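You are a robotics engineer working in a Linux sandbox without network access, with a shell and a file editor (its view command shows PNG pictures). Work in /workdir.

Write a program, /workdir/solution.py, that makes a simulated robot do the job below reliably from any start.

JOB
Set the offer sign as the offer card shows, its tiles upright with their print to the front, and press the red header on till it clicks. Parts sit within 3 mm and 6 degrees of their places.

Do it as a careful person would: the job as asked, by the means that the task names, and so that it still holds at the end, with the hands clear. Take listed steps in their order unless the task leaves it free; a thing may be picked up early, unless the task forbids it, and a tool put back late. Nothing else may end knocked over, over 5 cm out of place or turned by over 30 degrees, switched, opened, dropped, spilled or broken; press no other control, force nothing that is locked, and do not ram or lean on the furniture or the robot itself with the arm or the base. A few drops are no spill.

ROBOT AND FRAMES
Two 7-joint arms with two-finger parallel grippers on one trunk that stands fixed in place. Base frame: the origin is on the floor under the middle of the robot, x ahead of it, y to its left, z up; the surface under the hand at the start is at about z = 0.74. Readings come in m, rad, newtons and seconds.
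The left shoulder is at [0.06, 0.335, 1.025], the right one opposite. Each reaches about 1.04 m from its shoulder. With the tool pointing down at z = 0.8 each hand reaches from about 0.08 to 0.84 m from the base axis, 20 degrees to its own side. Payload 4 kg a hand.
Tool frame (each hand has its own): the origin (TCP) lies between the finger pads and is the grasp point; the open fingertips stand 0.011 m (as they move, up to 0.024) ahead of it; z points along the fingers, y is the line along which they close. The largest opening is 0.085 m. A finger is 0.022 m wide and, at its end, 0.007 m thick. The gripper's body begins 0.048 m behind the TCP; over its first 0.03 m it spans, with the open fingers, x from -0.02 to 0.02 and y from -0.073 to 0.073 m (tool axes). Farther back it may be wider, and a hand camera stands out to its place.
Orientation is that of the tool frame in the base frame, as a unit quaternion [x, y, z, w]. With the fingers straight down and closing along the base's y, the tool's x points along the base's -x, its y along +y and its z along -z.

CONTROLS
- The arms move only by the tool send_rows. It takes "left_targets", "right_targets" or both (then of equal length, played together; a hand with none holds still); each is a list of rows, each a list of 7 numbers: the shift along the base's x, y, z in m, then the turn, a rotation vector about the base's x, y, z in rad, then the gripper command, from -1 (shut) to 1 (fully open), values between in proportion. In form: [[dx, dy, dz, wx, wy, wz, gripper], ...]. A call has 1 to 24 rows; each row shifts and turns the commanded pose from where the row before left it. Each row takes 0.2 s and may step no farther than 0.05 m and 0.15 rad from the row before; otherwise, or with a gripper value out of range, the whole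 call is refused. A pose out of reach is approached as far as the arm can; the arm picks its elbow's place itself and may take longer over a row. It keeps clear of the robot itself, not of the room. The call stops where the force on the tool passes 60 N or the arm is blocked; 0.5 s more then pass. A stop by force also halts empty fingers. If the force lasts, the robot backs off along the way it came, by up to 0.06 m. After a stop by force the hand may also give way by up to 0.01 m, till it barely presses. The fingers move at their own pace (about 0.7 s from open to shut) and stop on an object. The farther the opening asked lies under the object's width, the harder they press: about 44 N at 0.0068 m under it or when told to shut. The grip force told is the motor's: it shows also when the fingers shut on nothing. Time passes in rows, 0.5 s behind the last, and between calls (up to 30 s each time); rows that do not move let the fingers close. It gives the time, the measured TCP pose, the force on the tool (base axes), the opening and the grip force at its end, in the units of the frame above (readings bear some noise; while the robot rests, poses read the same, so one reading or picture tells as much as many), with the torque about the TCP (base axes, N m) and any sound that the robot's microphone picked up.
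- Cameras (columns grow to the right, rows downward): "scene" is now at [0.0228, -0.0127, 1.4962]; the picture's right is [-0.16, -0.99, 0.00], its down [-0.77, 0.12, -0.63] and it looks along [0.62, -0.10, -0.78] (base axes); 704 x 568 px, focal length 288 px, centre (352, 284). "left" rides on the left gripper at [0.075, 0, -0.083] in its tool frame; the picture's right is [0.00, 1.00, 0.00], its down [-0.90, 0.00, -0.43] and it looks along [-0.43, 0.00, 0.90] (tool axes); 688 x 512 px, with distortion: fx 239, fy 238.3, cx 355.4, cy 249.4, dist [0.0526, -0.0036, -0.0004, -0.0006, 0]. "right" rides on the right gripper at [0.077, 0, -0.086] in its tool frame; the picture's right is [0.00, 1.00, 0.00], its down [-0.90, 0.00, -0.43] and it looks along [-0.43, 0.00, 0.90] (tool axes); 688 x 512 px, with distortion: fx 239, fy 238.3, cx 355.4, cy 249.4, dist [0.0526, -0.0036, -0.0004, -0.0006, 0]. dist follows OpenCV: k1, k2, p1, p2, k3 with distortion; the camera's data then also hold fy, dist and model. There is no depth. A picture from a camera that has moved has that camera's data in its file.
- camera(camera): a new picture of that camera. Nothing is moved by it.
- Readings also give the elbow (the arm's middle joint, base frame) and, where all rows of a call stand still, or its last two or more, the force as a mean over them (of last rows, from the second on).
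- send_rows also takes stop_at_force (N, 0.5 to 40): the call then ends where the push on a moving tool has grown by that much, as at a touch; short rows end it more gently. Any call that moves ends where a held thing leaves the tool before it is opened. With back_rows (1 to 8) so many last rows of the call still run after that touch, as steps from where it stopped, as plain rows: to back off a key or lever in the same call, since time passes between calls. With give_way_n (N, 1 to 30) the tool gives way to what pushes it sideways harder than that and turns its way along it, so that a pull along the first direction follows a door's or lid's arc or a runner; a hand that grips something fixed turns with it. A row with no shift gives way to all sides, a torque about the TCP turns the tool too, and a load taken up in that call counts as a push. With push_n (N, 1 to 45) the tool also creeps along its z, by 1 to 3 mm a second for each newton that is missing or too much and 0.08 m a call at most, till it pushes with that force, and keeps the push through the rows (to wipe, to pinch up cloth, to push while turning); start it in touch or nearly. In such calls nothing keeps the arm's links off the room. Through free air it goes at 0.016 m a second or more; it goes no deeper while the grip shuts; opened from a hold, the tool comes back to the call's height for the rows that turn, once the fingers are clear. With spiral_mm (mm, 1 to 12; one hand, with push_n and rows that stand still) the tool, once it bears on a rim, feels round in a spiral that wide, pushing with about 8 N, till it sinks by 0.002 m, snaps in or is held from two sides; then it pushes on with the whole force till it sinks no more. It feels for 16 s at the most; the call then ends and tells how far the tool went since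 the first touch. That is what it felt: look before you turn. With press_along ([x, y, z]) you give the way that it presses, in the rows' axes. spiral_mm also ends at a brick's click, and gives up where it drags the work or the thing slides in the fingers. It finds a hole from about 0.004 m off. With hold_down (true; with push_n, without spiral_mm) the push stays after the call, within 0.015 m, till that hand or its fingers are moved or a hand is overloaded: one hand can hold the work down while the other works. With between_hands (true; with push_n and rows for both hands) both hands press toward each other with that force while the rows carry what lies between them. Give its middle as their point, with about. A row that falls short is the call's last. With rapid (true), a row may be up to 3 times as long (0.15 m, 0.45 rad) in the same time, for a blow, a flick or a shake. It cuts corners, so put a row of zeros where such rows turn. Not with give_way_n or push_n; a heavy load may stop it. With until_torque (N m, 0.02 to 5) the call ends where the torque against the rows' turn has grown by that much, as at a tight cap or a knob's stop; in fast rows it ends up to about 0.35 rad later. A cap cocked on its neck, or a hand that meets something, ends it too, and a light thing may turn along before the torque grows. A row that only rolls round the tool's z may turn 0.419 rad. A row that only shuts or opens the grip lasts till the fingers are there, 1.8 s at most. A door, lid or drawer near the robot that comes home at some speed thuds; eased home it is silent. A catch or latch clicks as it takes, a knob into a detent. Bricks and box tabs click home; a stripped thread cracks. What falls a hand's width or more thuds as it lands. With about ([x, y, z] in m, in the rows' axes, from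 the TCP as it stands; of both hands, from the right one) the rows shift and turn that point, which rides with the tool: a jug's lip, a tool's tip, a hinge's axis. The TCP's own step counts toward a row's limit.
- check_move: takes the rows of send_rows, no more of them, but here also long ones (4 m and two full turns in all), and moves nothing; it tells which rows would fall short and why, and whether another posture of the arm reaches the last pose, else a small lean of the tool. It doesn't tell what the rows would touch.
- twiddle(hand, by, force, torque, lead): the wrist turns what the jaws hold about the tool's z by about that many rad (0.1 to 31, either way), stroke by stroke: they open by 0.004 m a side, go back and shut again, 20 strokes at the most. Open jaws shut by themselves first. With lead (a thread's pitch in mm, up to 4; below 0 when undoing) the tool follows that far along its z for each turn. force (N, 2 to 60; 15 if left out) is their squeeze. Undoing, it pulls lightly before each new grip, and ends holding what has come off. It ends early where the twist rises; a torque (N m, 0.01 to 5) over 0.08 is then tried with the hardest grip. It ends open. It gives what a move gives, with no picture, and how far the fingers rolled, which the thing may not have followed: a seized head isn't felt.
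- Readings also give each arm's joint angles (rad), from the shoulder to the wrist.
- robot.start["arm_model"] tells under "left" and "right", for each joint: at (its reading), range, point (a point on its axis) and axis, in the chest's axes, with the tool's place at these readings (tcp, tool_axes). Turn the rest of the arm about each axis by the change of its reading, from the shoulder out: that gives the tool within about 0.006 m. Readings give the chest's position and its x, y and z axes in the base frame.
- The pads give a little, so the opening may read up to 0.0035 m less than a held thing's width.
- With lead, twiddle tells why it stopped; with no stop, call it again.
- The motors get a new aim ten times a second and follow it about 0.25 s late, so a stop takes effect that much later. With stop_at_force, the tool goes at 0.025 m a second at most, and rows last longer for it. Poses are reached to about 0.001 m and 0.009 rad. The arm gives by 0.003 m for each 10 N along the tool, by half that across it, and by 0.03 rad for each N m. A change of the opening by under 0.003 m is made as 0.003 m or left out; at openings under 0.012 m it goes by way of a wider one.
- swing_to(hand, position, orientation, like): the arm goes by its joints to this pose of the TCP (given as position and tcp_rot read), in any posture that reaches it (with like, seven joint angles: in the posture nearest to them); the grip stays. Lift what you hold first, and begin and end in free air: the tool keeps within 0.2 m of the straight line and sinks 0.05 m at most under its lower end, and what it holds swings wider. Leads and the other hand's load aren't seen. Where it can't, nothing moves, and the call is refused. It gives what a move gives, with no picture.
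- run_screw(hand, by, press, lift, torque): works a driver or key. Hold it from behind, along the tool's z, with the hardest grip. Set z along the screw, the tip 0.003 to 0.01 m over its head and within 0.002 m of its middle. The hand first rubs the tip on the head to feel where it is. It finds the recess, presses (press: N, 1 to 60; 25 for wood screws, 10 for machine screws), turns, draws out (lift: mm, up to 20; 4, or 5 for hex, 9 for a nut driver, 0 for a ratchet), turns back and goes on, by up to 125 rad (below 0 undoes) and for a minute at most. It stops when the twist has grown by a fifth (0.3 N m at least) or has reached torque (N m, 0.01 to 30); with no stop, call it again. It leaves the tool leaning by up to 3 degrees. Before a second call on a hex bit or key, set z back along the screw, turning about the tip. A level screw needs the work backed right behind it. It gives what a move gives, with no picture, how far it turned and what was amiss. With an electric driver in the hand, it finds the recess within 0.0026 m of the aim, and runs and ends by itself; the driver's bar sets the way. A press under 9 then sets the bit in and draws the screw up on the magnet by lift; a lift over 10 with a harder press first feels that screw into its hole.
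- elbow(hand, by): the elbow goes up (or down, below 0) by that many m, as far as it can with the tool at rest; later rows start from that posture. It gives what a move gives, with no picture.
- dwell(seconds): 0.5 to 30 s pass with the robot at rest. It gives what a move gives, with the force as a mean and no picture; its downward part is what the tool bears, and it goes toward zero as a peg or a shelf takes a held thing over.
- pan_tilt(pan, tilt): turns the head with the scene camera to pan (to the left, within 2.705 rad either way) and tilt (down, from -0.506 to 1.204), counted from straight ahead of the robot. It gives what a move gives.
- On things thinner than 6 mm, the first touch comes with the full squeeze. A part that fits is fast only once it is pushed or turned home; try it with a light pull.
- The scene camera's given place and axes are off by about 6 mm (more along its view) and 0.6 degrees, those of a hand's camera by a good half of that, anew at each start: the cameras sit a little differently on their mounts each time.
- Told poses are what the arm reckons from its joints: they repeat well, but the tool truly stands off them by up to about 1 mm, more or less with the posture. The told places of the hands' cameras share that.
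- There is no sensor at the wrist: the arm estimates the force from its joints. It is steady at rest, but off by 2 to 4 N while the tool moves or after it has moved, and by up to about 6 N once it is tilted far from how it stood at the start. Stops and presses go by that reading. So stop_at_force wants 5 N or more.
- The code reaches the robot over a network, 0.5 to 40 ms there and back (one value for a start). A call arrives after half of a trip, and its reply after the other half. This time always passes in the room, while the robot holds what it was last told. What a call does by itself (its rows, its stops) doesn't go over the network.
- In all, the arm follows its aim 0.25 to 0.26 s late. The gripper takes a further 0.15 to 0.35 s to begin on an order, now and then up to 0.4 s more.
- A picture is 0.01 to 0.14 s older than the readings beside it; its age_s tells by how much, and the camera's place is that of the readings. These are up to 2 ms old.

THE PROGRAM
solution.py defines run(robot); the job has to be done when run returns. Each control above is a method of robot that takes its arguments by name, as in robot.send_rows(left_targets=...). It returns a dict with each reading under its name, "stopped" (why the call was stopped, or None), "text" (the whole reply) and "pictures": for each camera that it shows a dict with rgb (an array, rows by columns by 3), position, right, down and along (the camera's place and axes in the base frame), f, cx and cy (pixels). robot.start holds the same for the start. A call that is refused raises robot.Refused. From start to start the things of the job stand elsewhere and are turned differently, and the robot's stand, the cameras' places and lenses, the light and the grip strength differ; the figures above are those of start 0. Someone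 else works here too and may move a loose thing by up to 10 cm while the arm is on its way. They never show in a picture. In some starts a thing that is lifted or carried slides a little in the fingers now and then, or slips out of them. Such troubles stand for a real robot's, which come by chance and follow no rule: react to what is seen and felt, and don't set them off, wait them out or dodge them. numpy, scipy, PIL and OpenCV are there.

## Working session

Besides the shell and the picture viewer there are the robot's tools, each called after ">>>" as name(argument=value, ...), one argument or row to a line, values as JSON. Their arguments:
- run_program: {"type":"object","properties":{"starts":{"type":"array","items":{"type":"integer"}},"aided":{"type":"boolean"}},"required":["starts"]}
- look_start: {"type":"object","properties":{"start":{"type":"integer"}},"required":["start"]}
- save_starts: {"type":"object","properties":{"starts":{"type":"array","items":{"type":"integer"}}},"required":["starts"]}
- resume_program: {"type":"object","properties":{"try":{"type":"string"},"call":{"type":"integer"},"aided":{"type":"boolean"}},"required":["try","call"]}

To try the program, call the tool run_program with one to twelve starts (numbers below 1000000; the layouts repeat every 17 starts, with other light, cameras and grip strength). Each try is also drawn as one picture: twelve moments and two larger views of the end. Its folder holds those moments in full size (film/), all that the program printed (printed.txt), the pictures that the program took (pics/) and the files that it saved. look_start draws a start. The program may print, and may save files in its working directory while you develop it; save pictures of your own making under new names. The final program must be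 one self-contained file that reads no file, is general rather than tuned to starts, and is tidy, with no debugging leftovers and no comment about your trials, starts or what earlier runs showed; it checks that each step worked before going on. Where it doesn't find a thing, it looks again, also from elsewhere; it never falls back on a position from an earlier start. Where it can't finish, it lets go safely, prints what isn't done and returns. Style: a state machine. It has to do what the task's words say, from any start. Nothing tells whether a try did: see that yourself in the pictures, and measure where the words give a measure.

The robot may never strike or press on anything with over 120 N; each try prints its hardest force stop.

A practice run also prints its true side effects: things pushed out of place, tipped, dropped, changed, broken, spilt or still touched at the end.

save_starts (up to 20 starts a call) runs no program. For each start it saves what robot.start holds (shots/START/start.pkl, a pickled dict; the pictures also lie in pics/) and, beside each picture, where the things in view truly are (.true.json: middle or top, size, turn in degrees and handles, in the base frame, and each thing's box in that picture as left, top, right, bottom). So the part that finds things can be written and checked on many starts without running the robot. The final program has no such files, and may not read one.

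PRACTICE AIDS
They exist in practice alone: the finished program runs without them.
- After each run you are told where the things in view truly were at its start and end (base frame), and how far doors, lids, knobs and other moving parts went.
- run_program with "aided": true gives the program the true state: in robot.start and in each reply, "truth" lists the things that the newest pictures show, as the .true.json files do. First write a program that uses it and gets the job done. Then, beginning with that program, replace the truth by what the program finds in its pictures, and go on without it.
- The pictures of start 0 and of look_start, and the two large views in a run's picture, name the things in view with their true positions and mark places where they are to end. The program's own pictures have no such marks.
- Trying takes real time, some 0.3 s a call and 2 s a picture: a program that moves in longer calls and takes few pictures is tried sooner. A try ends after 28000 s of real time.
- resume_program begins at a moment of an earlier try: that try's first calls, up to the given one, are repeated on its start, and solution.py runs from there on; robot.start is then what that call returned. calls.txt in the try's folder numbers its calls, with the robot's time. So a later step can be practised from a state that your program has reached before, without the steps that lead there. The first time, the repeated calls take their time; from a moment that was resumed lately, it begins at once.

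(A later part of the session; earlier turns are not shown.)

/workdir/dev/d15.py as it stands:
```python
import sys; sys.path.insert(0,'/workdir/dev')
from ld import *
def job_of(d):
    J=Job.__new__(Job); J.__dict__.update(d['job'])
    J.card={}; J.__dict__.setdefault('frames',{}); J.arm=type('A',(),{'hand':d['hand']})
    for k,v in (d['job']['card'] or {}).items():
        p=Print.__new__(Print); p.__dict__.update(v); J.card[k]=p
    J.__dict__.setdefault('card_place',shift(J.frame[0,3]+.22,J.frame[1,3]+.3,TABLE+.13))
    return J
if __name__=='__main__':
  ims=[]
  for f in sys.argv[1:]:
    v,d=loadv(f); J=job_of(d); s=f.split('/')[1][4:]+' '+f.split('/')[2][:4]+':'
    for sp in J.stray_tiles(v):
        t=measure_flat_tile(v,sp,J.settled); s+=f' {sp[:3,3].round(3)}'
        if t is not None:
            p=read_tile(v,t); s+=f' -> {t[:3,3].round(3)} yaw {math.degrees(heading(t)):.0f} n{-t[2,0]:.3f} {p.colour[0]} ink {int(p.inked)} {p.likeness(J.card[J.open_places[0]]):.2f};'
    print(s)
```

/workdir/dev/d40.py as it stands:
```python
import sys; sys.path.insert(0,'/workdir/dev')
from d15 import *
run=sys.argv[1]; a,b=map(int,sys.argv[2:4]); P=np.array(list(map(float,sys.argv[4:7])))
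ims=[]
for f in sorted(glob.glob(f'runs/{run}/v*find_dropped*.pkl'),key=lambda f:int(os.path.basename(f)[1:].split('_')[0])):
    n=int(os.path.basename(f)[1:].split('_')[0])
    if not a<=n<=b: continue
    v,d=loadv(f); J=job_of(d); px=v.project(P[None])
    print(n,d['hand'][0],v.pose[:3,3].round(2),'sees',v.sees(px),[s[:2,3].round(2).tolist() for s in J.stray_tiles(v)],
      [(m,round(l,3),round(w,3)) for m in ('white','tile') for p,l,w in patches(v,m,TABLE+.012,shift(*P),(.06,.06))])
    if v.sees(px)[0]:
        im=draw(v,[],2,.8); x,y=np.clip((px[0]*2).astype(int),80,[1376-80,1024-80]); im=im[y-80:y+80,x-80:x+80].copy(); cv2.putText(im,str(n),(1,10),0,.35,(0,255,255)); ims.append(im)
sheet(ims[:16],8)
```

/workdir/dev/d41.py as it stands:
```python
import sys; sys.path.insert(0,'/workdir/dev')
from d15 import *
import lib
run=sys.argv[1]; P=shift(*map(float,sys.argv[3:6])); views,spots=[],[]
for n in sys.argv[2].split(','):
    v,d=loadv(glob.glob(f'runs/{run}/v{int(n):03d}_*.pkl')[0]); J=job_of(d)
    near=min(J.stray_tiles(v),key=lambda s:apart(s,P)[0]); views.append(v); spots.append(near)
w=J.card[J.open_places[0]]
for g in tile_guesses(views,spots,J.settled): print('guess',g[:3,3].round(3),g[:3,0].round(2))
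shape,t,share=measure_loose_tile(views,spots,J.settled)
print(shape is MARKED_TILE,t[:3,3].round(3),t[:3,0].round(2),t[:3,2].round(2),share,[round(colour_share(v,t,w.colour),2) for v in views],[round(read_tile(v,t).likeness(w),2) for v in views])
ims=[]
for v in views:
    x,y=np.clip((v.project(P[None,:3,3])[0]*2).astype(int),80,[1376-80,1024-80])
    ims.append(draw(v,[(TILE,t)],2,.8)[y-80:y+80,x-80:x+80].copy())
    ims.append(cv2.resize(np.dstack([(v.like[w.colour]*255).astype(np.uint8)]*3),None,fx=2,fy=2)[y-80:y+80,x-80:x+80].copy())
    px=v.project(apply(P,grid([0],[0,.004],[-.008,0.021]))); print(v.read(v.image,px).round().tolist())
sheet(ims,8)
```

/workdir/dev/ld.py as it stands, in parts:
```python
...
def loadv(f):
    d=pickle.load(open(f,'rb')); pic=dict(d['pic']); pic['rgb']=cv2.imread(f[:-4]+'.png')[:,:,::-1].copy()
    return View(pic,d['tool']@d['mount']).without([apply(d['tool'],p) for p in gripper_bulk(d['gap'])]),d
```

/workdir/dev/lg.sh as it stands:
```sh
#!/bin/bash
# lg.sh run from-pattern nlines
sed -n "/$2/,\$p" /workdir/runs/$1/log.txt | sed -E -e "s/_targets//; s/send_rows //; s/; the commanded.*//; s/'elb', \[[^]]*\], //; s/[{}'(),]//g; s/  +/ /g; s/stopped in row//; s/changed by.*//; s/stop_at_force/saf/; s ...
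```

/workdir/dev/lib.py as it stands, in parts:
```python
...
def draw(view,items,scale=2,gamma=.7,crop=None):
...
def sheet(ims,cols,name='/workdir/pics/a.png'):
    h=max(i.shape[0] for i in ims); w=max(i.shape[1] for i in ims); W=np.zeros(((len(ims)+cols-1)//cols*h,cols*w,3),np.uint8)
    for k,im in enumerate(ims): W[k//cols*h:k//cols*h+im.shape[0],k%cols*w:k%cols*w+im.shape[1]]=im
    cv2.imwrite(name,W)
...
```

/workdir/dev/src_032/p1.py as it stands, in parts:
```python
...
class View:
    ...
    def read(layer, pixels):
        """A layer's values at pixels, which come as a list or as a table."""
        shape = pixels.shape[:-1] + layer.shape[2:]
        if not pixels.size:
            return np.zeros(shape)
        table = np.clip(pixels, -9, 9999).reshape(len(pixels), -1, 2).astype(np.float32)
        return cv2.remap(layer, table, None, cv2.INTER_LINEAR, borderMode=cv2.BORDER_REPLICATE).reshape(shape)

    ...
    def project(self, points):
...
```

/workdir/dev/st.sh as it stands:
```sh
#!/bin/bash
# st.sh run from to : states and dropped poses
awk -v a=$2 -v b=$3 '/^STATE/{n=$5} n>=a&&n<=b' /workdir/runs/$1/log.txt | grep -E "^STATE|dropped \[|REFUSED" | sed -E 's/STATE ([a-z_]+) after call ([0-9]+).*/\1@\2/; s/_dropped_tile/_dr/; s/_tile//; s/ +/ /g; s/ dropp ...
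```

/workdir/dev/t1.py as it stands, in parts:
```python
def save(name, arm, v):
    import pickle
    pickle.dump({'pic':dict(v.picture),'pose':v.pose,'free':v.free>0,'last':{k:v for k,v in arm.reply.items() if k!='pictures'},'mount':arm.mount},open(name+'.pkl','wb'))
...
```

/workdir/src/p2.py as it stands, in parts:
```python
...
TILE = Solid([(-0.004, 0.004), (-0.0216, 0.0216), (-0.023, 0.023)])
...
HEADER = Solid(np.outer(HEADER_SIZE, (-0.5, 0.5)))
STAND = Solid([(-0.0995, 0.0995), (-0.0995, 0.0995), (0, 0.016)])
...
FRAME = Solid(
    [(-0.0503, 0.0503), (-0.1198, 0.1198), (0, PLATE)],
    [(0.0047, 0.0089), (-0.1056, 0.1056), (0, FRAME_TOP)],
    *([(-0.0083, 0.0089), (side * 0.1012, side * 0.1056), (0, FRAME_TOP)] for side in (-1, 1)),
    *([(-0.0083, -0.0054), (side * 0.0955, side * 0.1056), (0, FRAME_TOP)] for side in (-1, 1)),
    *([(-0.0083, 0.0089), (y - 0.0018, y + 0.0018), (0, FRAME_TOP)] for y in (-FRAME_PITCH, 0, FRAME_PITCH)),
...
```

>>> run_program(
  starts=[41,42,45,46,47],
)

```text
start 41: the program ran to its end; ended at 1886 s after 1140 calls; force stops 0; side effects: none; picture: runs/034_start41/film.png
truly, at the start (base frame, m): letter n tile middle [0.529, 0.329, 0.769], turned -100.0 degrees; figure seven tile middle [0.517, 0.26, 0.769], turned -100.0 degrees; letter s tile middle [0.505, 0.191, 0.769], turned -100.0 degrees; stroke tile middle [0.613, 0.314, 0.769], turned -100.0 degrees; letter d tile middle [0.588, 0.176, 0.769], turned -100.0 degrees; letter l tile middle [0.697, 0.299, 0.769], turned -100.0 degrees; letter p tile middle [0.539, -0.294, 0.769], turned -56.0 degrees; letter y tile middle [0.578, -0.352, 0.769], turned -56.0 degrees; rupee tile middle [0.617, -0.41, 0.769], turned -56.0 degrees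; letter i tile middle [0.61, -0.247, 0.769], turned -56.0 degrees; figure nine tile middle [0.649, -0.305, 0.769], turned -56.0 degrees; letter o tile middle [0.687, -0.363, 0.769], turned -56.0 degrees; red sign header middle [0.563, -0.013, 0.759], turned -97.0 degrees; figure six tile middle [0.601, 0.245, 0.769], turned -100.0 degrees; tile stand middle [0.601, 0.245, 0.748], turned -100.0 degrees
truly, at the end (base frame, m): letter n tile middle [0.719, 0.015, 0.831], turned -90.0 degrees; figure seven tile middle [0.72, 0.016, 0.785], turned -90.0 degrees; letter s tile middle [0.72, -0.086, 0.877], turned -90.0 degrees; stroke tile middle [0.72, -0.087, 0.785], turned -90.0 degrees; letter d tile middle [0.72, 0.067, 0.877], turned -89.0 degrees; letter l tile middle [0.721, -0.036, 0.831], turned -90.0 degrees; letter p tile middle [0.72, -0.036, 0.877], turned -90.0 degrees; letter y tile middle [0.72, -0.087, 0.831], turned -90.0 degrees; rupee tile middle [0.72, 0.067, 0.785], turned -90.0 degrees; letter i tile middle [0.72, 0.015, 0.877], turned -90.0 degrees; figure nine tile middle [0.721, -0.036, 0.785], turned -90.0 degrees; letter o tile middle [0.72, 0.067, 0.831], turned -90.0 degrees; red sign header middle [0.72, -0.01, 0.925], turned -90.0 degrees; figure six tile middle [0.601, 0.245, 0.769], turned -100.0 degrees; tile stand middle [0.601, 0.245, 0.748], turned -100.0 degrees; tile stand middle [0.649, -0.305, 0.748], turned -56.0 degrees
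The sign is set and the header is on.
t 1885.6 calls 1138 elb 0.358 cpu 61 #139 carry_tile: thud; DROP5; #140 REC; pick; drag; pick; drag; pick; pick; shift; pick; #416 refused; #460 carry_tile: thud; DROP7; #461 REC; find_; find_; pick; shift; pick; #788 refused; #845 carry_tile: thud; DROP10; #846 REC; pick; turn; shift; pick; #984 carry_tile: thud; DROP11; #985 REC; pick; shift; pick; #1131 press_header: snap

start 42: the program ran to its end; ended at 1429 s after 816 calls; force stops 1, the hardest at 60 N; side effects: none; picture: runs/034_start42/film.png
truly, at the start (base frame, m): letter n tile middle [0.572, 0.276, 0.769], turned -89.0 degrees; figure seven tile middle [0.573, 0.206, 0.769], turned -89.0 degrees; letter s tile middle [0.574, 0.136, 0.769], turned -89.0 degrees; stroke tile middle [0.657, 0.277, 0.769], turned -89.0 degrees; letter d tile middle [0.659, 0.137, 0.769], turned -89.0 degrees; letter l tile middle [0.742, 0.278, 0.769], turned -89.0 degrees; letter p tile middle [0.479, -0.229, 0.769], turned -109.0 degrees; letter y tile middle [0.456, -0.295, 0.769], turned -109.0 degrees; rupee tile middle [0.434, -0.362, 0.769], turned -109.0 degrees; letter i tile middle [0.56, -0.257, 0.769], turned -109.0 degrees; figure nine tile middle [0.537, -0.323, 0.769], turned -109.0 degrees; letter o tile middle [0.514, -0.389, 0.769], turned -109.0 degrees; red sign header middle [0.541, -0.057, 0.759], turned -87.0 degrees
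truly, at the end (base frame, m): letter n tile middle [0.67, -0.034, 0.831], turned -89.0 degrees; figure seven tile middle [0.67, -0.034, 0.785], turned -89.0 degrees; letter s tile middle [0.67, -0.137, 0.877], turned -90.0 degrees; stroke tile middle [0.67, -0.137, 0.785], turned -90.0 degrees; letter d tile middle [0.671, 0.016, 0.877], turned -90.0 degrees; letter l tile middle [0.67, -0.086, 0.831], turned -90.0 degrees; letter p tile middle [0.67, -0.085, 0.877], turned -90.0 degrees; letter y tile middle [0.67, -0.136, 0.831], turned -90.0 degrees; rupee tile middle [0.67, 0.017, 0.785], turned -90.0 degrees; letter i tile middle [0.67, -0.034, 0.877], turned -90.0 degrees; figure nine tile middle [0.67, -0.085, 0.785], turned -90.0 degrees; letter o tile middle [0.67, 0.017, 0.831], turned -90.0 degrees; red sign header middle [0.67, -0.06, 0.925], turned 90.0 degrees; tile stand middle [0.537, -0.324, 0.748], turned -109.0 degrees; figure one tile middle [0.617, -0.351, 0.769], turned -109.0 degrees; figure six tile middle [0.658, 0.207, 0.769], turned -89.0 degrees
The sign is set and the header is on.
t 1428.8 calls 814 elb 0.3681 cpu 62 #78 carry_tile: thud; DROP2; #79 REC; pick; shift; pick; #146 refused; #188 carry_tile: thud; DROP4; #189 REC; pick; shift; pick; #339 carry_tile: thud; DROP8; #340 REC; pick; drag; pick; drag; pick; drag; pick; drag; pick; drag; pick; shift; pick; #616 carry_tile: thud; DROP10; #617 REC; pick; shift; pick; #729 refused; #807 press_header: snap

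start 45: the program ran to its end; ended at 1777 s after 989 calls; force stops 0; side effects: none; picture: runs/034_start45/film.png
truly, at the start (base frame, m): letter n tile middle [0.432, 0.23, 0.769], turned -63.0 degrees; figure seven tile middle [0.463, 0.168, 0.769], turned -63.0 degrees; letter s tile middle [0.495, 0.105, 0.769], turned -63.0 degrees; stroke tile middle [0.508, 0.268, 0.769], turned -63.0 degrees; letter d tile middle [0.571, 0.143, 0.769], turned -63.0 degrees; letter l tile middle [0.584, 0.307, 0.769], turned -63.0 degrees; letter p tile middle [0.561, -0.275, 0.769], turned -96.0 degrees; letter y tile middle [0.554, -0.345, 0.769], turned -96.0 degrees; rupee tile middle [0.547, -0.415, 0.769], turned -96.0 degrees; letter i tile middle [0.645, -0.284, 0.769], turned -96.0 degrees; figure nine tile middle [0.638, -0.353, 0.769], turned -96.0 degrees; letter o tile middle [0.632, -0.423, 0.769], turned -96.0 degrees; red sign header middle [0.555, -0.092, 0.759], turned -78.0 degrees; figure six tile middle [0.539, 0.206, 0.769], turned -63.0 degrees; tile stand middle [0.539, 0.206, 0.748], turned -63.0 degrees
truly, at the end (base frame, m): letter n tile middle [0.67, -0.034, 0.831], turned -89.0 degrees; figure seven tile middle [0.67, -0.034, 0.785], turned -90.0 degrees; letter s tile middle [0.67, -0.136, 0.877], turned -90.0 degrees; stroke tile middle [0.67, -0.137, 0.785], turned -90.0 degrees; letter d tile middle [0.67, 0.017, 0.877], turned -90.0 degrees; letter l tile middle [0.67, -0.085, 0.831], turned -89.0 degrees; letter p tile middle [0.67, -0.085, 0.877], turned -90.0 degrees; letter y tile middle [0.67, -0.137, 0.831], turned -90.0 degrees; rupee tile middle [0.67, 0.017, 0.785], turned -90.0 degrees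; letter i tile middle [0.67, -0.034, 0.877], turned -90.0 degrees; figure nine tile middle [0.67, -0.085, 0.785], turned -90.0 degrees; letter o tile middle [0.67, 0.017, 0.831], turned -90.0 degrees; red sign header middle [0.67, -0.06, 0.925], turned 90.0 degrees; figure six tile middle [0.54, 0.206, 0.769], turned -63.0 degrees; tile stand middle [0.54, 0.206, 0.748], turned -63.0 degrees; tile stand middle [0.638, -0.353, 0.748], turned -96.0 degrees
The sign is set and the header is on.
t 1777.3 calls 983 elb 0.346 cpu 53 #38 carry_tile: thud; DROP0; #39 REC; pick; shift; pick; #126 carry_tile: thud; DROP1; #127 REC; pick; #178 REC; shift; again recover/11; pick; #218 refused; #218 carry_tile: the held thi; #218 carry_tile: thud; #218 REC; again recover/11; pick; #251 refused; #259 insert_tile: the force on; #263 insert_tile: the force on; #283 carry_tile: thud; DROP2; #284 REC; pick; turn; #337 refused; shift; pick; #370 refused; #391 carry_tile: thud; DROP3; #392 REC; pick; shift; pick; #589 carry_tile: the held thi; #589 carry_tile: thud; #589 REC; find_; pick; shift; pick; turn; #836 refused; shift; pick; #868 refused; #876 insert_tile: the force on; #946 set_header: the force on; #950 set_header: the for

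start 46: the program ran to its end; ended at 1485 s after 1052 calls; force stops 0; side effects: none; picture: runs/034_start46/film.png
truly, at the start (base frame, m): letter n tile middle [0.59, 0.4, 0.769], turned -86.0 degrees; figure seven tile middle [0.596, 0.33, 0.769], turned -86.0 degrees; letter s tile middle [0.601, 0.261, 0.769], turned -86.0 degrees; stroke tile middle [0.675, 0.407, 0.769], turned -86.0 degrees; letter d tile middle [0.686, 0.267, 0.769], turned -86.0 degrees; letter l tile middle [0.76, 0.413, 0.769], turned -86.0 degrees; letter p tile middle [0.574, -0.169, 0.769], turned -85.0 degrees; letter y tile middle [0.58, -0.239, 0.769], turned -85.0 degrees; rupee tile middle [0.586, -0.308, 0.769], turned -85.0 degrees; letter i tile middle [0.658, -0.161, 0.769], turned -85.0 degrees; figure nine tile middle [0.664, -0.231, 0.769], turned -85.0 degrees; letter o tile middle [0.671, -0.301, 0.769], turned -85.0 degrees; red sign header middle [0.595, 0.058, 0.759], turned -94.0 degrees
truly, at the end (base frame, m): letter n tile middle [0.59, 0.4, 0.769], turned -86.0 degrees; figure seven tile middle [0.605, -0.144, 0.779], turned -112.0 degrees; letter s tile middle [0.601, 0.261, 0.769], turned -86.0 degrees; stroke tile middle [0.675, 0.407, 0.769], turned -86.0 degrees; letter d tile middle [0.686, 0.267, 0.769], turned -86.0 degrees; letter l tile middle [0.76, 0.413, 0.769], turned -86.0 degrees; letter p tile middle [0.574, -0.169, 0.769], turned -85.0 degrees; letter y tile middle [0.58, -0.239, 0.769], turned -85.0 degrees; rupee tile middle [0.72, 0.116, 0.785], turned -90.0 degrees; letter i tile middle [0.658, -0.161, 0.769], turned -85.0 degrees; figure nine tile middle [0.664, -0.231, 0.769], turned -85.0 degrees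; letter o tile middle [0.671, -0.301, 0.769], turned -85.0 degrees; red sign header middle [0.595, 0.058, 0.759], turned -94.0 degrees; figure six tile middle [0.68, 0.337, 0.769], turned -86.0 degrees; tile stand middle [0.664, -0.231, 0.748], turned -85.0 degrees; tile stand middle [0.68, 0.337, 0.748], turned -86.0 degrees
Not done: 11 of the tiles and the header couldn't be set (the step 'pick_tile' keeps failing).
t 1484.5 calls 1052 elb 0.343 cpu 41 #57 carry_tile: thud; DROP1; #58 REC; find_; find_; find_; find_; find_; find_; find_

start 47: the program ran to its end; ended at 838 s after 526 calls; force stops 0; side effects: offer rupee is still touched; picture: runs/034_start47/film.png
truly, at the start (base frame, m): letter n tile middle [0.427, 0.291, 0.769], turned -77.0 degrees; figure seven tile middle [0.443, 0.223, 0.769], turned -77.0 degrees; letter s tile middle [0.459, 0.155, 0.769], turned -77.0 degrees; stroke tile middle [0.51, 0.311, 0.769], turned -77.0 degrees; letter d tile middle [0.542, 0.175, 0.769], turned -77.0 degrees; letter l tile middle [0.592, 0.33, 0.769], turned -77.0 degrees; letter p tile middle [0.548, -0.186, 0.769], turned -107.0 degrees; letter y tile middle [0.528, -0.253, 0.769], turned -107.0 degrees; rupee tile middle [0.508, -0.32, 0.769], turned -107.0 degrees; letter i tile middle [0.629, -0.211, 0.769], turned -107.0 degrees; figure nine tile middle [0.609, -0.278, 0.769], turned -107.0 degrees; letter o tile middle [0.589, -0.345, 0.769], turned -107.0 degrees; red sign header middle [0.508, -0.032, 0.753], turned -136.0 degrees; figure six tile middle [0.526, 0.243, 0.769], turned -77.0 degrees; tile stand middle [0.526, 0.243, 0.748], turned -77.0 degrees; tile stand middle [0.609, -0.278, 0.748], turned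 -107.0 degrees
truly, at the end (base frame, m): letter n tile middle [0.427, 0.291, 0.769], turned -77.0 degrees; figure seven tile middle [0.443, 0.223, 0.769], turned -77.0 degrees; letter s tile middle [0.459, 0.155, 0.769], turned -77.0 degrees; stroke tile middle [0.51, 0.311, 0.769], turned -77.0 degrees; letter d tile middle [0.542, 0.175, 0.769], turned -77.0 degrees; letter l tile middle [0.592, 0.33, 0.769], turned -77.0 degrees; letter p tile middle [0.548, -0.186, 0.769], turned -107.0 degrees; letter y tile middle [0.528, -0.253, 0.769], turned -107.0 degrees; rupee tile middle [0.142, 0.019, 0.744], turned 148.0 degrees; letter i tile middle [0.629, -0.211, 0.769], turned -107.0 degrees; figure nine tile middle [0.609, -0.278, 0.769], turned -107.0 degrees; letter o tile middle [0.589, -0.345, 0.769], turned -107.0 degrees; red sign header middle [0.508, -0.032, 0.753], turned -136.0 degrees; figure six tile middle [0.526, 0.243, 0.769], turned -77.0 degrees; tile stand middle [0.526, 0.243, 0.748], turned -77.0 degrees; tile stand middle [0.609, -0.278, 0.748], turned -107.0 degrees
Not done: 12 of the tiles and the header couldn't be set (the step 'pick_tile' keeps failing).
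t 837.8 calls 526 elb 0.3301 cpu 18 #36 carry_tile: thud; DROP0; #37 REC; pick; #74 turn_tile: the held thi; #74 turn_tile: thud; #74 REC; turn; again recover/12; find_; find_; find_; find_; find_; find_
```

```bash
cd /workdir && dev/lg.sh 034_start47 "STATE pick_dropped_tile" 44; grep -n "60 N\|passed" runs/034_start42/log.txt | cut -c1-250; dev/st.sh 034_start42 339 560; dev/st.sh 034_start41 139 790;  python3 dev/d40.py 034_start46 60 150 .605 -.144 .779 | cut -c1-250 | head -24
```

```text
STATE pick_dropped_tile after call 64 t 131.0 open 12
 #65 right: 2 t 133.8 r [0.3254 -0.2229 0.9904] F [-0.6 -1.2 0.5] gap 0.0572 [0.0 1.1 -2.0] 
 #66 swing_to t 137.7 r [0.4611 -0.2922 0.9901] F [-1.7 -1.4 0.1] gap 0.0572 [0.6 0.8 -0.9] 
 #67 right: 5 t 139.4 r [0.4607 -0.2924 0.8323] F [0.1 -0.4 1.3] gap 0.0572 [1.5 0.4 -1.9] 
 #68 look v068_pick_dropped_tile_r
 fit PLAIN_TILE any 0.99 [ 0.2 -0.8 -0.1 -3.1 1.6 -0.8] at [ 0.4812 -0.2954 0.7524]
 #69 right: 8 saf: 10 t 142.7 r [0.4747 -0.2944 0.7696] F [0.2 -0.7 0.5] gap 0.0572 [2.0 0.5 -2.3] 
 #70 look v070_pick_dropped_tile_r
 fit PLAIN_TILE any 0.9 [ 0.5 0.3 -0.1 -2.8 1.2 -3.5] at [ 0.4809 -0.2957 0.7528]
 #71 right: 1 t 144.4 r [0.4743 -0.2942 0.77] F [-0.1 -1.0 0.4] gap 0.0439 [2.0 0.5 -2.3] 
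 #72 right: 8 t 146.5 r [0.4605 -0.291 0.8329] F [-0.6 -0.8 0.6] gap 0.0439 [1.5 0.4 -1.9] 
STATE turn_tile after call 72 t 146.5 open 12
 #73 right: 6 t 148.6 r [0.4605 -0.291 1.0497] F [0.1 -1.2 -0.3] gap 0.0439 [0.4 0.9 -0.7] 
 #74 swing_to t 153.1 r [0.3827 -0.1976 1.0281] F [1.3 -0.9 -1.8] gap 0.0 [-0.4 1.6 -1.2] stopped  the held thing left the tool
STATE recover after call 74 t 153.1 open 12
 #75 right: 2 t 154.0 r [0.3828 -0.1968 1.0512] F [0.4 -0.9 -1.4] gap 0.0 [-0.4 1.6 -1.3] 
 #76 swing_to t 159.3 r [0.4502 -0.3487 1.0801] F [-0.1 -0.6 0.6] gap 0.0 [0.1 0.9 -0.0] 
 #77 right: 2 t 160.2 r [0.4502 -0.3487 1.0802] F [-0.1 -0.7 0.6] gap 0.0 [0.1 0.9 -0.0] 
STATE check_tile after call 77 t 160.2 open 12
 #78 right: 10 t 162.9 r [0.4909 -0.0489 0.9894] F [-0.6 -0.4 0.7] gap 0.0 [0.3 0.6 -0.9] 
 #79 look v079_check_tile_r
 fit FRAME dark 1.0 [-0.1 -1.6 -0.7 -0.1 -1. -0.8] at [ 0.6704 -0.0105 0.7393]
 fit FRAME dark 1.0 [-0.1 -1.6 -0.7 -0.1 -1. -0.8] at [ 0.6704 -0.0105 0.7393]
 fit FRAME dark 1.0 [-0.1 -1.6 -0.7 -0.1 -1. -0.8] at [ 0.6704 -0.0105 0.7393]
STATE pick_tile after call 79 t 162.9 open 12
 #80 right: 3 t 165.2 r [0.4911 -0.049 1.05] F [0.0 0.0 0.1] gap 0.0625 [0.3 0.7 -0.9] 
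 #81 swing_to t 169.7 r [0.5037 -0.3201 1.0496] F [-0.6 0.1 0.8] gap 0.0625 [0.5 1.0 -0.8] 
 #82 right: 6 t 171.4 r [0.5039 -0.3196 0.845] F [-0.2 -1.2 1.0] gap 0.0625 [1.3 0.5 -1.6] 
 #83 look v083_pick_tile_r
 fit STAND wood 0.89 [ 0.1 0.2 -0. 0.5 0.4 -1.4] at [ 0.6093 -0.278 0.74 ]
 fit STANDING_TILE any 0.51 [-2.2 -2.9 0.1 0.1 -0.2 -3.9] at [ 0.5049 -0.323 0.7691]
STATE find_dropped_tile after call 83 t 171.4 open 12
 #84 right: 5 t 173.0 r [0.5042 -0.3204 0.9902] F [-0.3 -1.5 0.9] gap 0.0625 [0.6 0.8 -0.9] 
 #85 swing_to t 177.3 r [0.4405 -0.1291 1.0502] F [-0.3 -1.2 0.5] gap 0.0625 [0.4 0.9 -0.9] 
 #86 right: 2 t 178.2 r [0.4407 -0.1294 1.0502] F [-0.4 -1.0 0.5] gap 0.0625 [0.4 0.9 -0.9] 
 #87 look v087_find_dropped_tile_r
 #88 swing_to t 179.8 r [0.3702 -0.0488 1.0998] F [-0.9 -1.5 0.6] gap 0.0625 [0.4 1.2 -1.1] 
 #89 right: 2 t 180.7 r [0.3707 -0.0492 1.0996] F [-0.8 -1.6 0.6] gap 0.0625 [0.4 1.1 -1.1] 
 #90 look v090_find_dropped_tile_r
 #91 swing_to t 183.3 r [0.501 -0.1795 1.1302] F [0.0 -0.4 0.6] gap 0.0625 [0.2 1.1 -0.5] 
 #92 right: 2 t 184.2 r [0.5008 -0.1791 1.1301] F [0.1 -0.3 0.7] gap 0.0625 [0.2 1.1 -0.5] 
 #93 look v093_find_dropped_tile_r
 #94 swing_to t 186.4 r [0.3529 -0.3491 0.9896] F [-0.7 -2.4 1.0] gap 0.0625 [-0.0 1.1 -0.7] 
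 #95 right: 2 t 187.3 r [0.3535 -0.349 0.9809] F [-1.2 -1.5 0.3] gap 0.0625 [-0.0 1.1 -0.7] 
596:  #371 send_rows {'left_targets': 10, 'push_n': 12, 'press_along': [0, 0, -1]} t 703.8 ('l', [0.5882, 0.0734, 0.7723], 'F', [0.5, -1.3, 1.3], 'gap', 0.006, 'elb', [0.29, 0.12, 1.31], [0.5, 0.4, -1.3]) stopped in row 9 (left hand): the force on th
recover@340 check@343 pick@345 find_dr@348  
 [0.6293 0.0731 0.7481] [-0. 0.16 0.99] True True pick_dr@365 drag@365 find_dr@372  
 [0.619 0.0724 0.7481] [0. 0.16 0.99] True True pick_dr@403 drag@403 find_dr@410  
 [0.6171 0.0736 0.748 ] [0. 0.16 0.99] True True pick_dr@441 drag@441 find_dr@448  
 [0.6149 0.0744 0.7479] [0. 0.15 0.99] True True pick_dr@479 drag@479 find_dr@486  
 [0.6125 0.0739 0.7479] [-0.02 0.14 0.99] True True pick_dr@500 drag@500 find_dr@507  
 [0.6189 0.0789 0.7474] [0. 0.15 0.99] True True pick_dr@538 shift@546 find_dr@553  
 [ 0.4172 -0.0626 0.744 ] [-0. -0. 1.] True True 
recover@140 check@142 pick@144 find_dr@147  
 [0.5972 0.0311 0.7631] [ 0.94 -0.2 0.29] False False pick_dr@180 drag@180 find_dr@187  
 [0.5895 0.0013 0.7538] [ 0.46 -0.11 0.88] True True pick_dr@259 drag@268 find_dr@275  
 [ 0.6165 -0.0059 0.744 ] [-0. -0. 1.] True True pick_dr@293 find_dr@302  
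 [ 0.6273 -0.0569 0.744 ] [-0. -0. 1.] True True pick_dr@375 shift@383 find_dr@390  
 [ 0.3998 -0.0098 0.744 ] [-0. -0. 1.] True True pick_dr@406 carry@414  #416  REF insert@419 check@425 pick@429 carry@439 insert@442 check@448 pick@450 carry@459 recover@461 check@464 pick@466 find_dr@470 find_stand@598 pick@604 find_dr@607 find_stand@691 pick@697 find_dr@700  
 [ 0.585 -0.3029 0.779 ] [-0.88 -0.48 0. ] False False pick_dr@746 shift@753 find_dr@760  
 [ 0.3987 -0.0106 0.744 ] [-0. 0. 1.] True True pick_dr@776 carry@786  #788  REF 
70 l [0.52 0.16 1.17] sees [ True] [[0.61, -0.17], [0.62, -0.17]] [('white', 0.046, 0.017), ('tile', 0.03, 0.014), ('tile', 0.065, 0.028)]
75 r [ 0.52 -0.27  1.07] sees [ True] [[0.61, -0.15], [0.62, -0.13]] [('white', 0.068, 0.034), ('tile', 0.117, 0.043)]
79 r [ 0.52 -0.07  1.07] sees [ True] [[0.61, -0.15], [0.62, -0.15], [0.71, -0.18]] [('white', 0.06, 0.038), ('tile', 0.058, 0.044), ('tile', 0.055, 0.026)]
83 r [ 0.61 -0.17  1.07] sees [ True] [[0.6, -0.14], [0.63, -0.16], [0.71, -0.18]] [('white', 0.063, 0.043), ('white', 0.054, 0.052), ('tile', 0.058, 0.015), ('tile', 0.052, 0.015), ('tile', 0.056, 0.048)]
87 r [ 0.45 -0.17  1.07] sees [ True] [[0.62, -0.14], [0.62, -0.14]] [('white', 0.059, 0.029), ('tile', 0.053, 0.021), ('tile', 0.055, 0.028)]
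93 l [0.45 0.08 1.22] sees [ True] [[0.62, -0.16], [0.62, -0.17]] [('white', 0.051, 0.02), ('tile', 0.044, 0.02), ('tile', 0.063, 0.03)]
96 l [0.58 0.21 1.25] sees [ True] [[0.61, -0.16], [0.61, 0.14], [0.61, -0.17], [0.62, 0.24]] [('white', 0.05, 0.02), ('tile', 0.043, 0.019), ('tile', 0.068, 0.023)]
99 l [0.51 0.24 1.07] sees [ True] [] [('white', 0.044, 0.01), ('tile', 0.03, 0.011), ('tile', 0.066, 0.036)]
103 l [0.51 0.04 1.07] sees [False] [] []
107 l [0.61 0.14 1.07] sees [False] [[0.68, 0.03]] []
111 l [0.45 0.14 1.07] sees [False] [] []
115 l [0.52 0.34 1.07] sees [ True] [[0.65, -0.34], [0.75, -0.33]] [('tile', 0.061, 0.019)]
119 l [0.52 0.14 1.07] sees [False] [] []
123 l [0.62 0.24 1.07] sees [False] [[0.6, 0.14]] []
127 l [0.46 0.24 1.07] sees [False] [] []
133 r [0.63 0.04 1.16] sees [ True] [[0.59, -0.03], [0.6, 0.12], [0.76, -0.31]] [('white', 0.059, 0.04), ('white', 0.053, 0.038), ('tile', 0.057, 0.014), ('tile', 0.08, 0.064)]
136 r [ 0.49 -0.13  1.07] sees [ True] [[0.62, -0.14]] [('white', 0.064, 0.04), ('tile', 0.092, 0.065)]
140 r [0.49 0.07 1.07] sees [ True] [[0.62, -0.17], [0.62, -0.17], [0.71, -0.18]] [('white', 0.051, 0.018), ('tile', 0.045, 0.017), ('tile', 0.068, 0.034)]
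144 r [ 0.59 -0.03  1.07] sees [ True] [[0.59, -0.0], [0.61, -0.16]] [('white', 0.06, 0.044), ('tile', 0.088, 0.054)]
148 r [ 0.43 -0.03  1.07] sees [ True] [[0.62, -0.16], [0.63, -0.16]] [('white', 0.054, 0.029), ('tile', 0.047, 0.023), ('tile', 0.055, 0.037)]
```

View /workdir/pics/a.png

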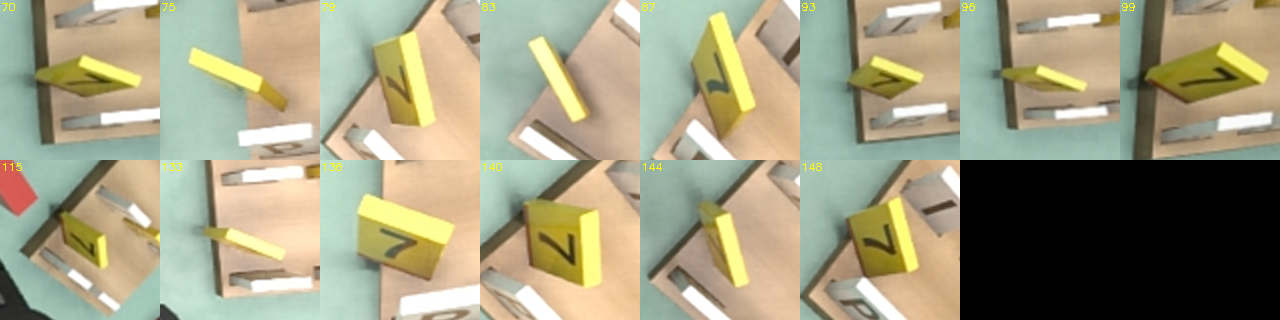

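```bash
cd /workdir && python3 dev/d41.py 034_start46 75,79,83,87 .615 -.16 .76 | grep -v "^\[\["; python3 - <<'E'
from PIL import Image
import glob
a=Image.open('/workdir/pics/a.png'); f=Image.open('/workdir/runs/034_start47/film.png').crop((0,600,1280,1000))
im=Image.new('RGB',(1280,560)); im.paste(a,(0,0)); im.paste(f,(0,160)); im.save('/workdir/pics/a.png')
E
```

```text
guess [ 0.602 -0.144  0.76 ] [-0.  0. -1.]
guess [ 0.605 -0.145  0.76 ] [-0. -0. -1.]
guess [ 0.614 -0.147  0.769] [-0.73  0.29 -0.62]
guess [ 0.616 -0.149  0.761] [-0.73  0.24 -0.64]
guess [ 0.616 -0.149  0.763] [-0.72  0.27 -0.64]
guess [ 0.616 -0.149  0.765] [-0.75  0.24 -0.62]
False [ 0.614 -0.146  0.779] [-0.83  0.36 -0.42] [-0.42  0.09  0.9 ] 0.6504424778761062 [np.float64(0.82), np.float64(0.27), np.float64(0.02), np.float64(0.91)] [0.0, 0.0, 0.0, 0.34]
```

View /workdir/pics/a.png

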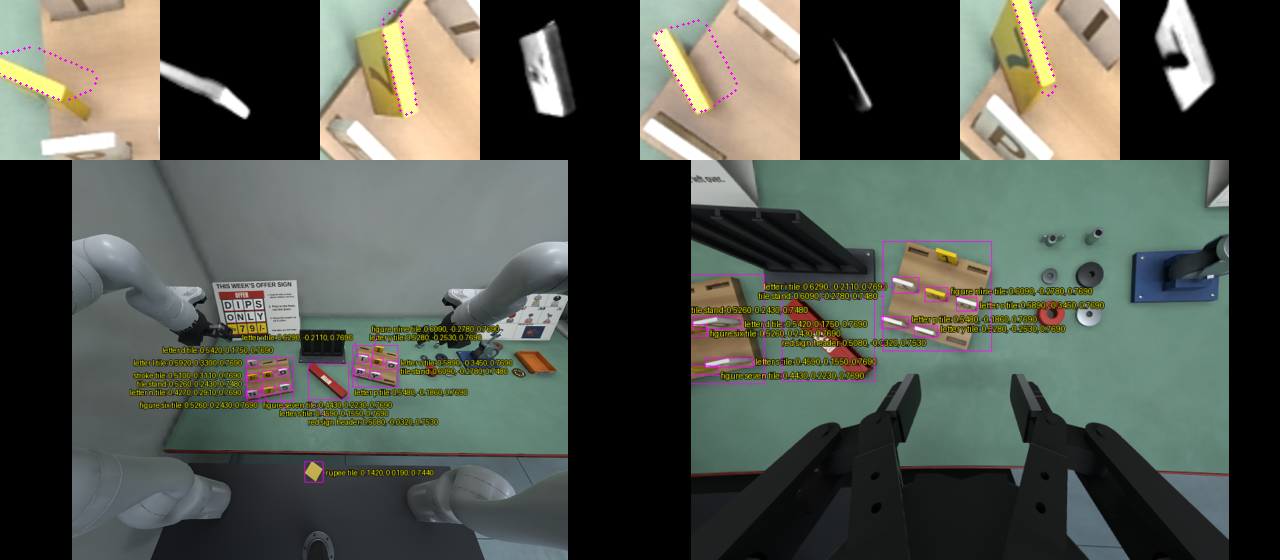

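```bash
cd /workdir && for n in 365 403 500; do dev/lg.sh 034_start42 "STATE drag_tile after call $n" 9 | grep -v swing; done; sed -n '/^def probes/,/^def fit/p' src/p1.py; python3 - <<'E'
import sys; sys.path.insert(0,'/workdir/dev')
from d15 import *
ims=[]
for n in (365,403,500):
    f=sorted(glob.glob(f'runs/034_start42/v*find_dropped*.pkl')); f=[x for x in f if int(os.path.basename(x)[1:4])<=n]
    T=pickle.load(open(glob.glob(f'runs/034_start42/s{n}_drag*')[0],'rb'))[1]
    for g in (f[-4],f[-2]):
        v,d=loadv(g); J=job_of(d); it=[(TILE,T['dropped']),(HEADER,T['header']),(STAND,J.stands['left']),(FRAME,J.frame)]; im=draw(v,it,2,.6); x,y=np.clip((v.project(T['dropped'][None,:3,3])[0]*2).astype(int),[210,170],[1376-210,1024-170]); ims.append(im[y-170:y+170,x-210:x+210].copy())
sheet(ims,3)
v,d=loadv(glob.glob('runs/034_start46/v083*.pkl')[0]); print(v.read(v.image,v.project(np.array([[.605,-.144,.802],[.62,-.2,.756],[.5,-.15,.74]]))))
E
```

```text
STATE drag_tile after call 365 t 685.6 open 4
 #366 left: 2 t 691.5 l [0.4465 0.1187 0.9901] F [0.8 -0.3 -0.8] gap 0.0 [0.3 0.8 -0.0] 
 #368 left: 5 t 696.7 l [0.6153 0.0698 0.8552] F [1.8 -0.1 -0.9] gap 0.0 [0.5 0.6 -1.2] 
 #369 left: 6 saf: 6 t 699.5 l [0.6289 0.0732 0.798] F [1.7 -0.1 0.1] gap 0.0 [0.5 0.5 -1.2] 
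 #370 left: 8 saf: 6 t 701.6 l [0.6298 0.0732 0.7801] F [0.9 -0.9 -0.8] gap 0.0 [0.5 0.5 -1.2]  8  the force on the tool 
 #371 left: 10 push_n: 12 press_along: [0 0 -1] t 703.8 l [0.5882 0.0734 0.7723] F [0.5 -1.3 1.3] gap 0.006 [0.5 0.4 -1.3]  9  the force on the tool p
 #372 left: 3 t 704.9 l [0.5732 0.0702 0.848] F [0.8 0.5 -0.8] gap 0.0 [0.5 0.5 -1.3] 
STATE find_dropped_tile after call 372 t 704.9 open 4
STATE drag_tile after call 403 t 739.3 open 4
 #404 left: 2 t 744.5 l [0.4375 0.1197 0.9904] F [1.5 1.2 -1.2] gap 0.0 [0.3 0.8 -0.1] 
 #406 left: 5 t 750.3 l [0.6059 0.0654 0.8557] F [1.7 -0.5 -2.2] gap 0.0 [0.3 0.8 -1.4] 
 #407 left: 6 saf: 6 t 753.2 l [0.6191 0.0733 0.7985] F [1.2 0.5 -1.0] gap 0.0 [0.3 0.7 -1.4] 
 #408 left: 8 saf: 6 t 755.2 l [0.6193 0.0727 0.7801] F [1.1 0.0 0.3] gap 0.0 [0.3 0.6 -1.4]  8  the force on the tool 
 #409 left: 8 push_n: 12 press_along: [0 0 -1] t 757.3 l [0.575 0.0724 0.7659] F [3.2 0.7 1.5] gap 0.0 [0.3 0.5 -1.5] 
 #410 left: 3 t 758.6 l [0.5615 0.0652 0.8411] F [1.5 0.2 -1.7] gap 0.0 [0.3 0.7 -1.4] 
STATE find_dropped_tile after call 410 t 758.6 open 4
STATE drag_tile after call 500 t 882.0 open 4
 #501 left: 3 t 887.0 l [0.4054 0.1108 1.0511] F [1.3 -0.1 -1.6] gap 0.0 [0.3 1.0 -0.1] 
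 #503 left: 6 t 893.7 l [0.6126 0.0895 0.8549] F [-0.9 -1.2 0.1] gap 0.0 [-0.3 0.9 1.5] 
 #504 left: 6 saf: 6 t 896.5 l [0.6126 0.0743 0.7981] F [0.4 -0.6 0.4] gap 0.0 [-0.3 0.8 1.5] 
 #505 left: 8 saf: 6 t 898.7 l [0.6135 0.075 0.779] F [-0.4 -0.9 -0.3] gap 0.0 [-0.3 0.7 1.6]  8  the force on the tool 
 #506 left: 8 push_n: 12 press_along: [0 0 -1] t 900.8 l [0.5682 0.0738 0.767] F [0.9 -1.3 0.9] gap 0.0 [-0.3 0.6 1.6] 
 #507 left: 3 t 901.9 l [0.5675 0.089 0.8443] F [-0.6 0.7 -0.6] gap 0.0 [-0.3 0.8 1.5] 
STATE find_dropped_tile after call 507 t 901.9 open 4
def probes(view, shape, pose, margin):
    """Pairs of points that lie so many pixels inside and outside a shape's outline."""
    points, along = shape.samples(view, pose)
    sight = points - (inv(pose) @ view.pose)[:3, 3]
    aside = unit(np.cross(along, sight)) * np.linalg.norm(sight, axis=1, keepdims=True) * margin / view.picture["f"]
    return np.array([points - aside, points + aside])[:, ::max(1, len(points) // 70)]


def contrast(view, material, pairs, poses):
    """For each pose, how much more the inner probes look like the material than the outer ones."""
    scores = []
    for some in np.array_split(poses, 1 + len(poses) // 2000):
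        inner, outer = (view.project(apply(some, points)) for points in pairs)
        seen = view.sees(inner) & view.sees(outer)
        scores.append((view.ending(material, inner, outer) * seen).sum(1) / np.maximum(seen.sum(1), 0.7 * pairs.shape[1]))
    return np.concatenate(scores)


def hunt(views, shape, material, pose, spread, margins=(6, 4, 2.5, 1.5), trials=2500):
    """The pose, within about the given spread along and about the shape's axes, at which it stands out best."""
    chance, spread = np.random.default_rng(0), np.array(spread, float)
    steps = chance.uniform(-1, 1, (trials, 6)) * spread
    best = np.zeros(6)
    for margin in margins:
        probed = [(view, probes(view, shape, pose @ stepped(best), margin)) for view in views]
        scores = [contrast(view, material, pairs, pose @ stepped(steps)) for view, pairs in probed if pairs.size]
        if not scores:
            break
        steps = steps[np.argsort(-sum(scores))[:20]]
        best = steps[0]
        scatter = 0.5 * steps.std(0) + 0.02 * spread
        steps = np.vstack([steps, (steps + chance.normal(size=(trials // 70, 20, 6)) * scatter).reshape(-1, 6)])
        steps = np.clip(steps, -spread, spread)
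    return pose @ stepped(best)


def fit(views, shape, material, pose, slack, start=None, reaches=(4, 2.5, 1.5)):
[[254.7578 255.     169.4766]
 [209.1367 173.4414 140.8125]
 [156.0332 192.0332 173.9707]]
```

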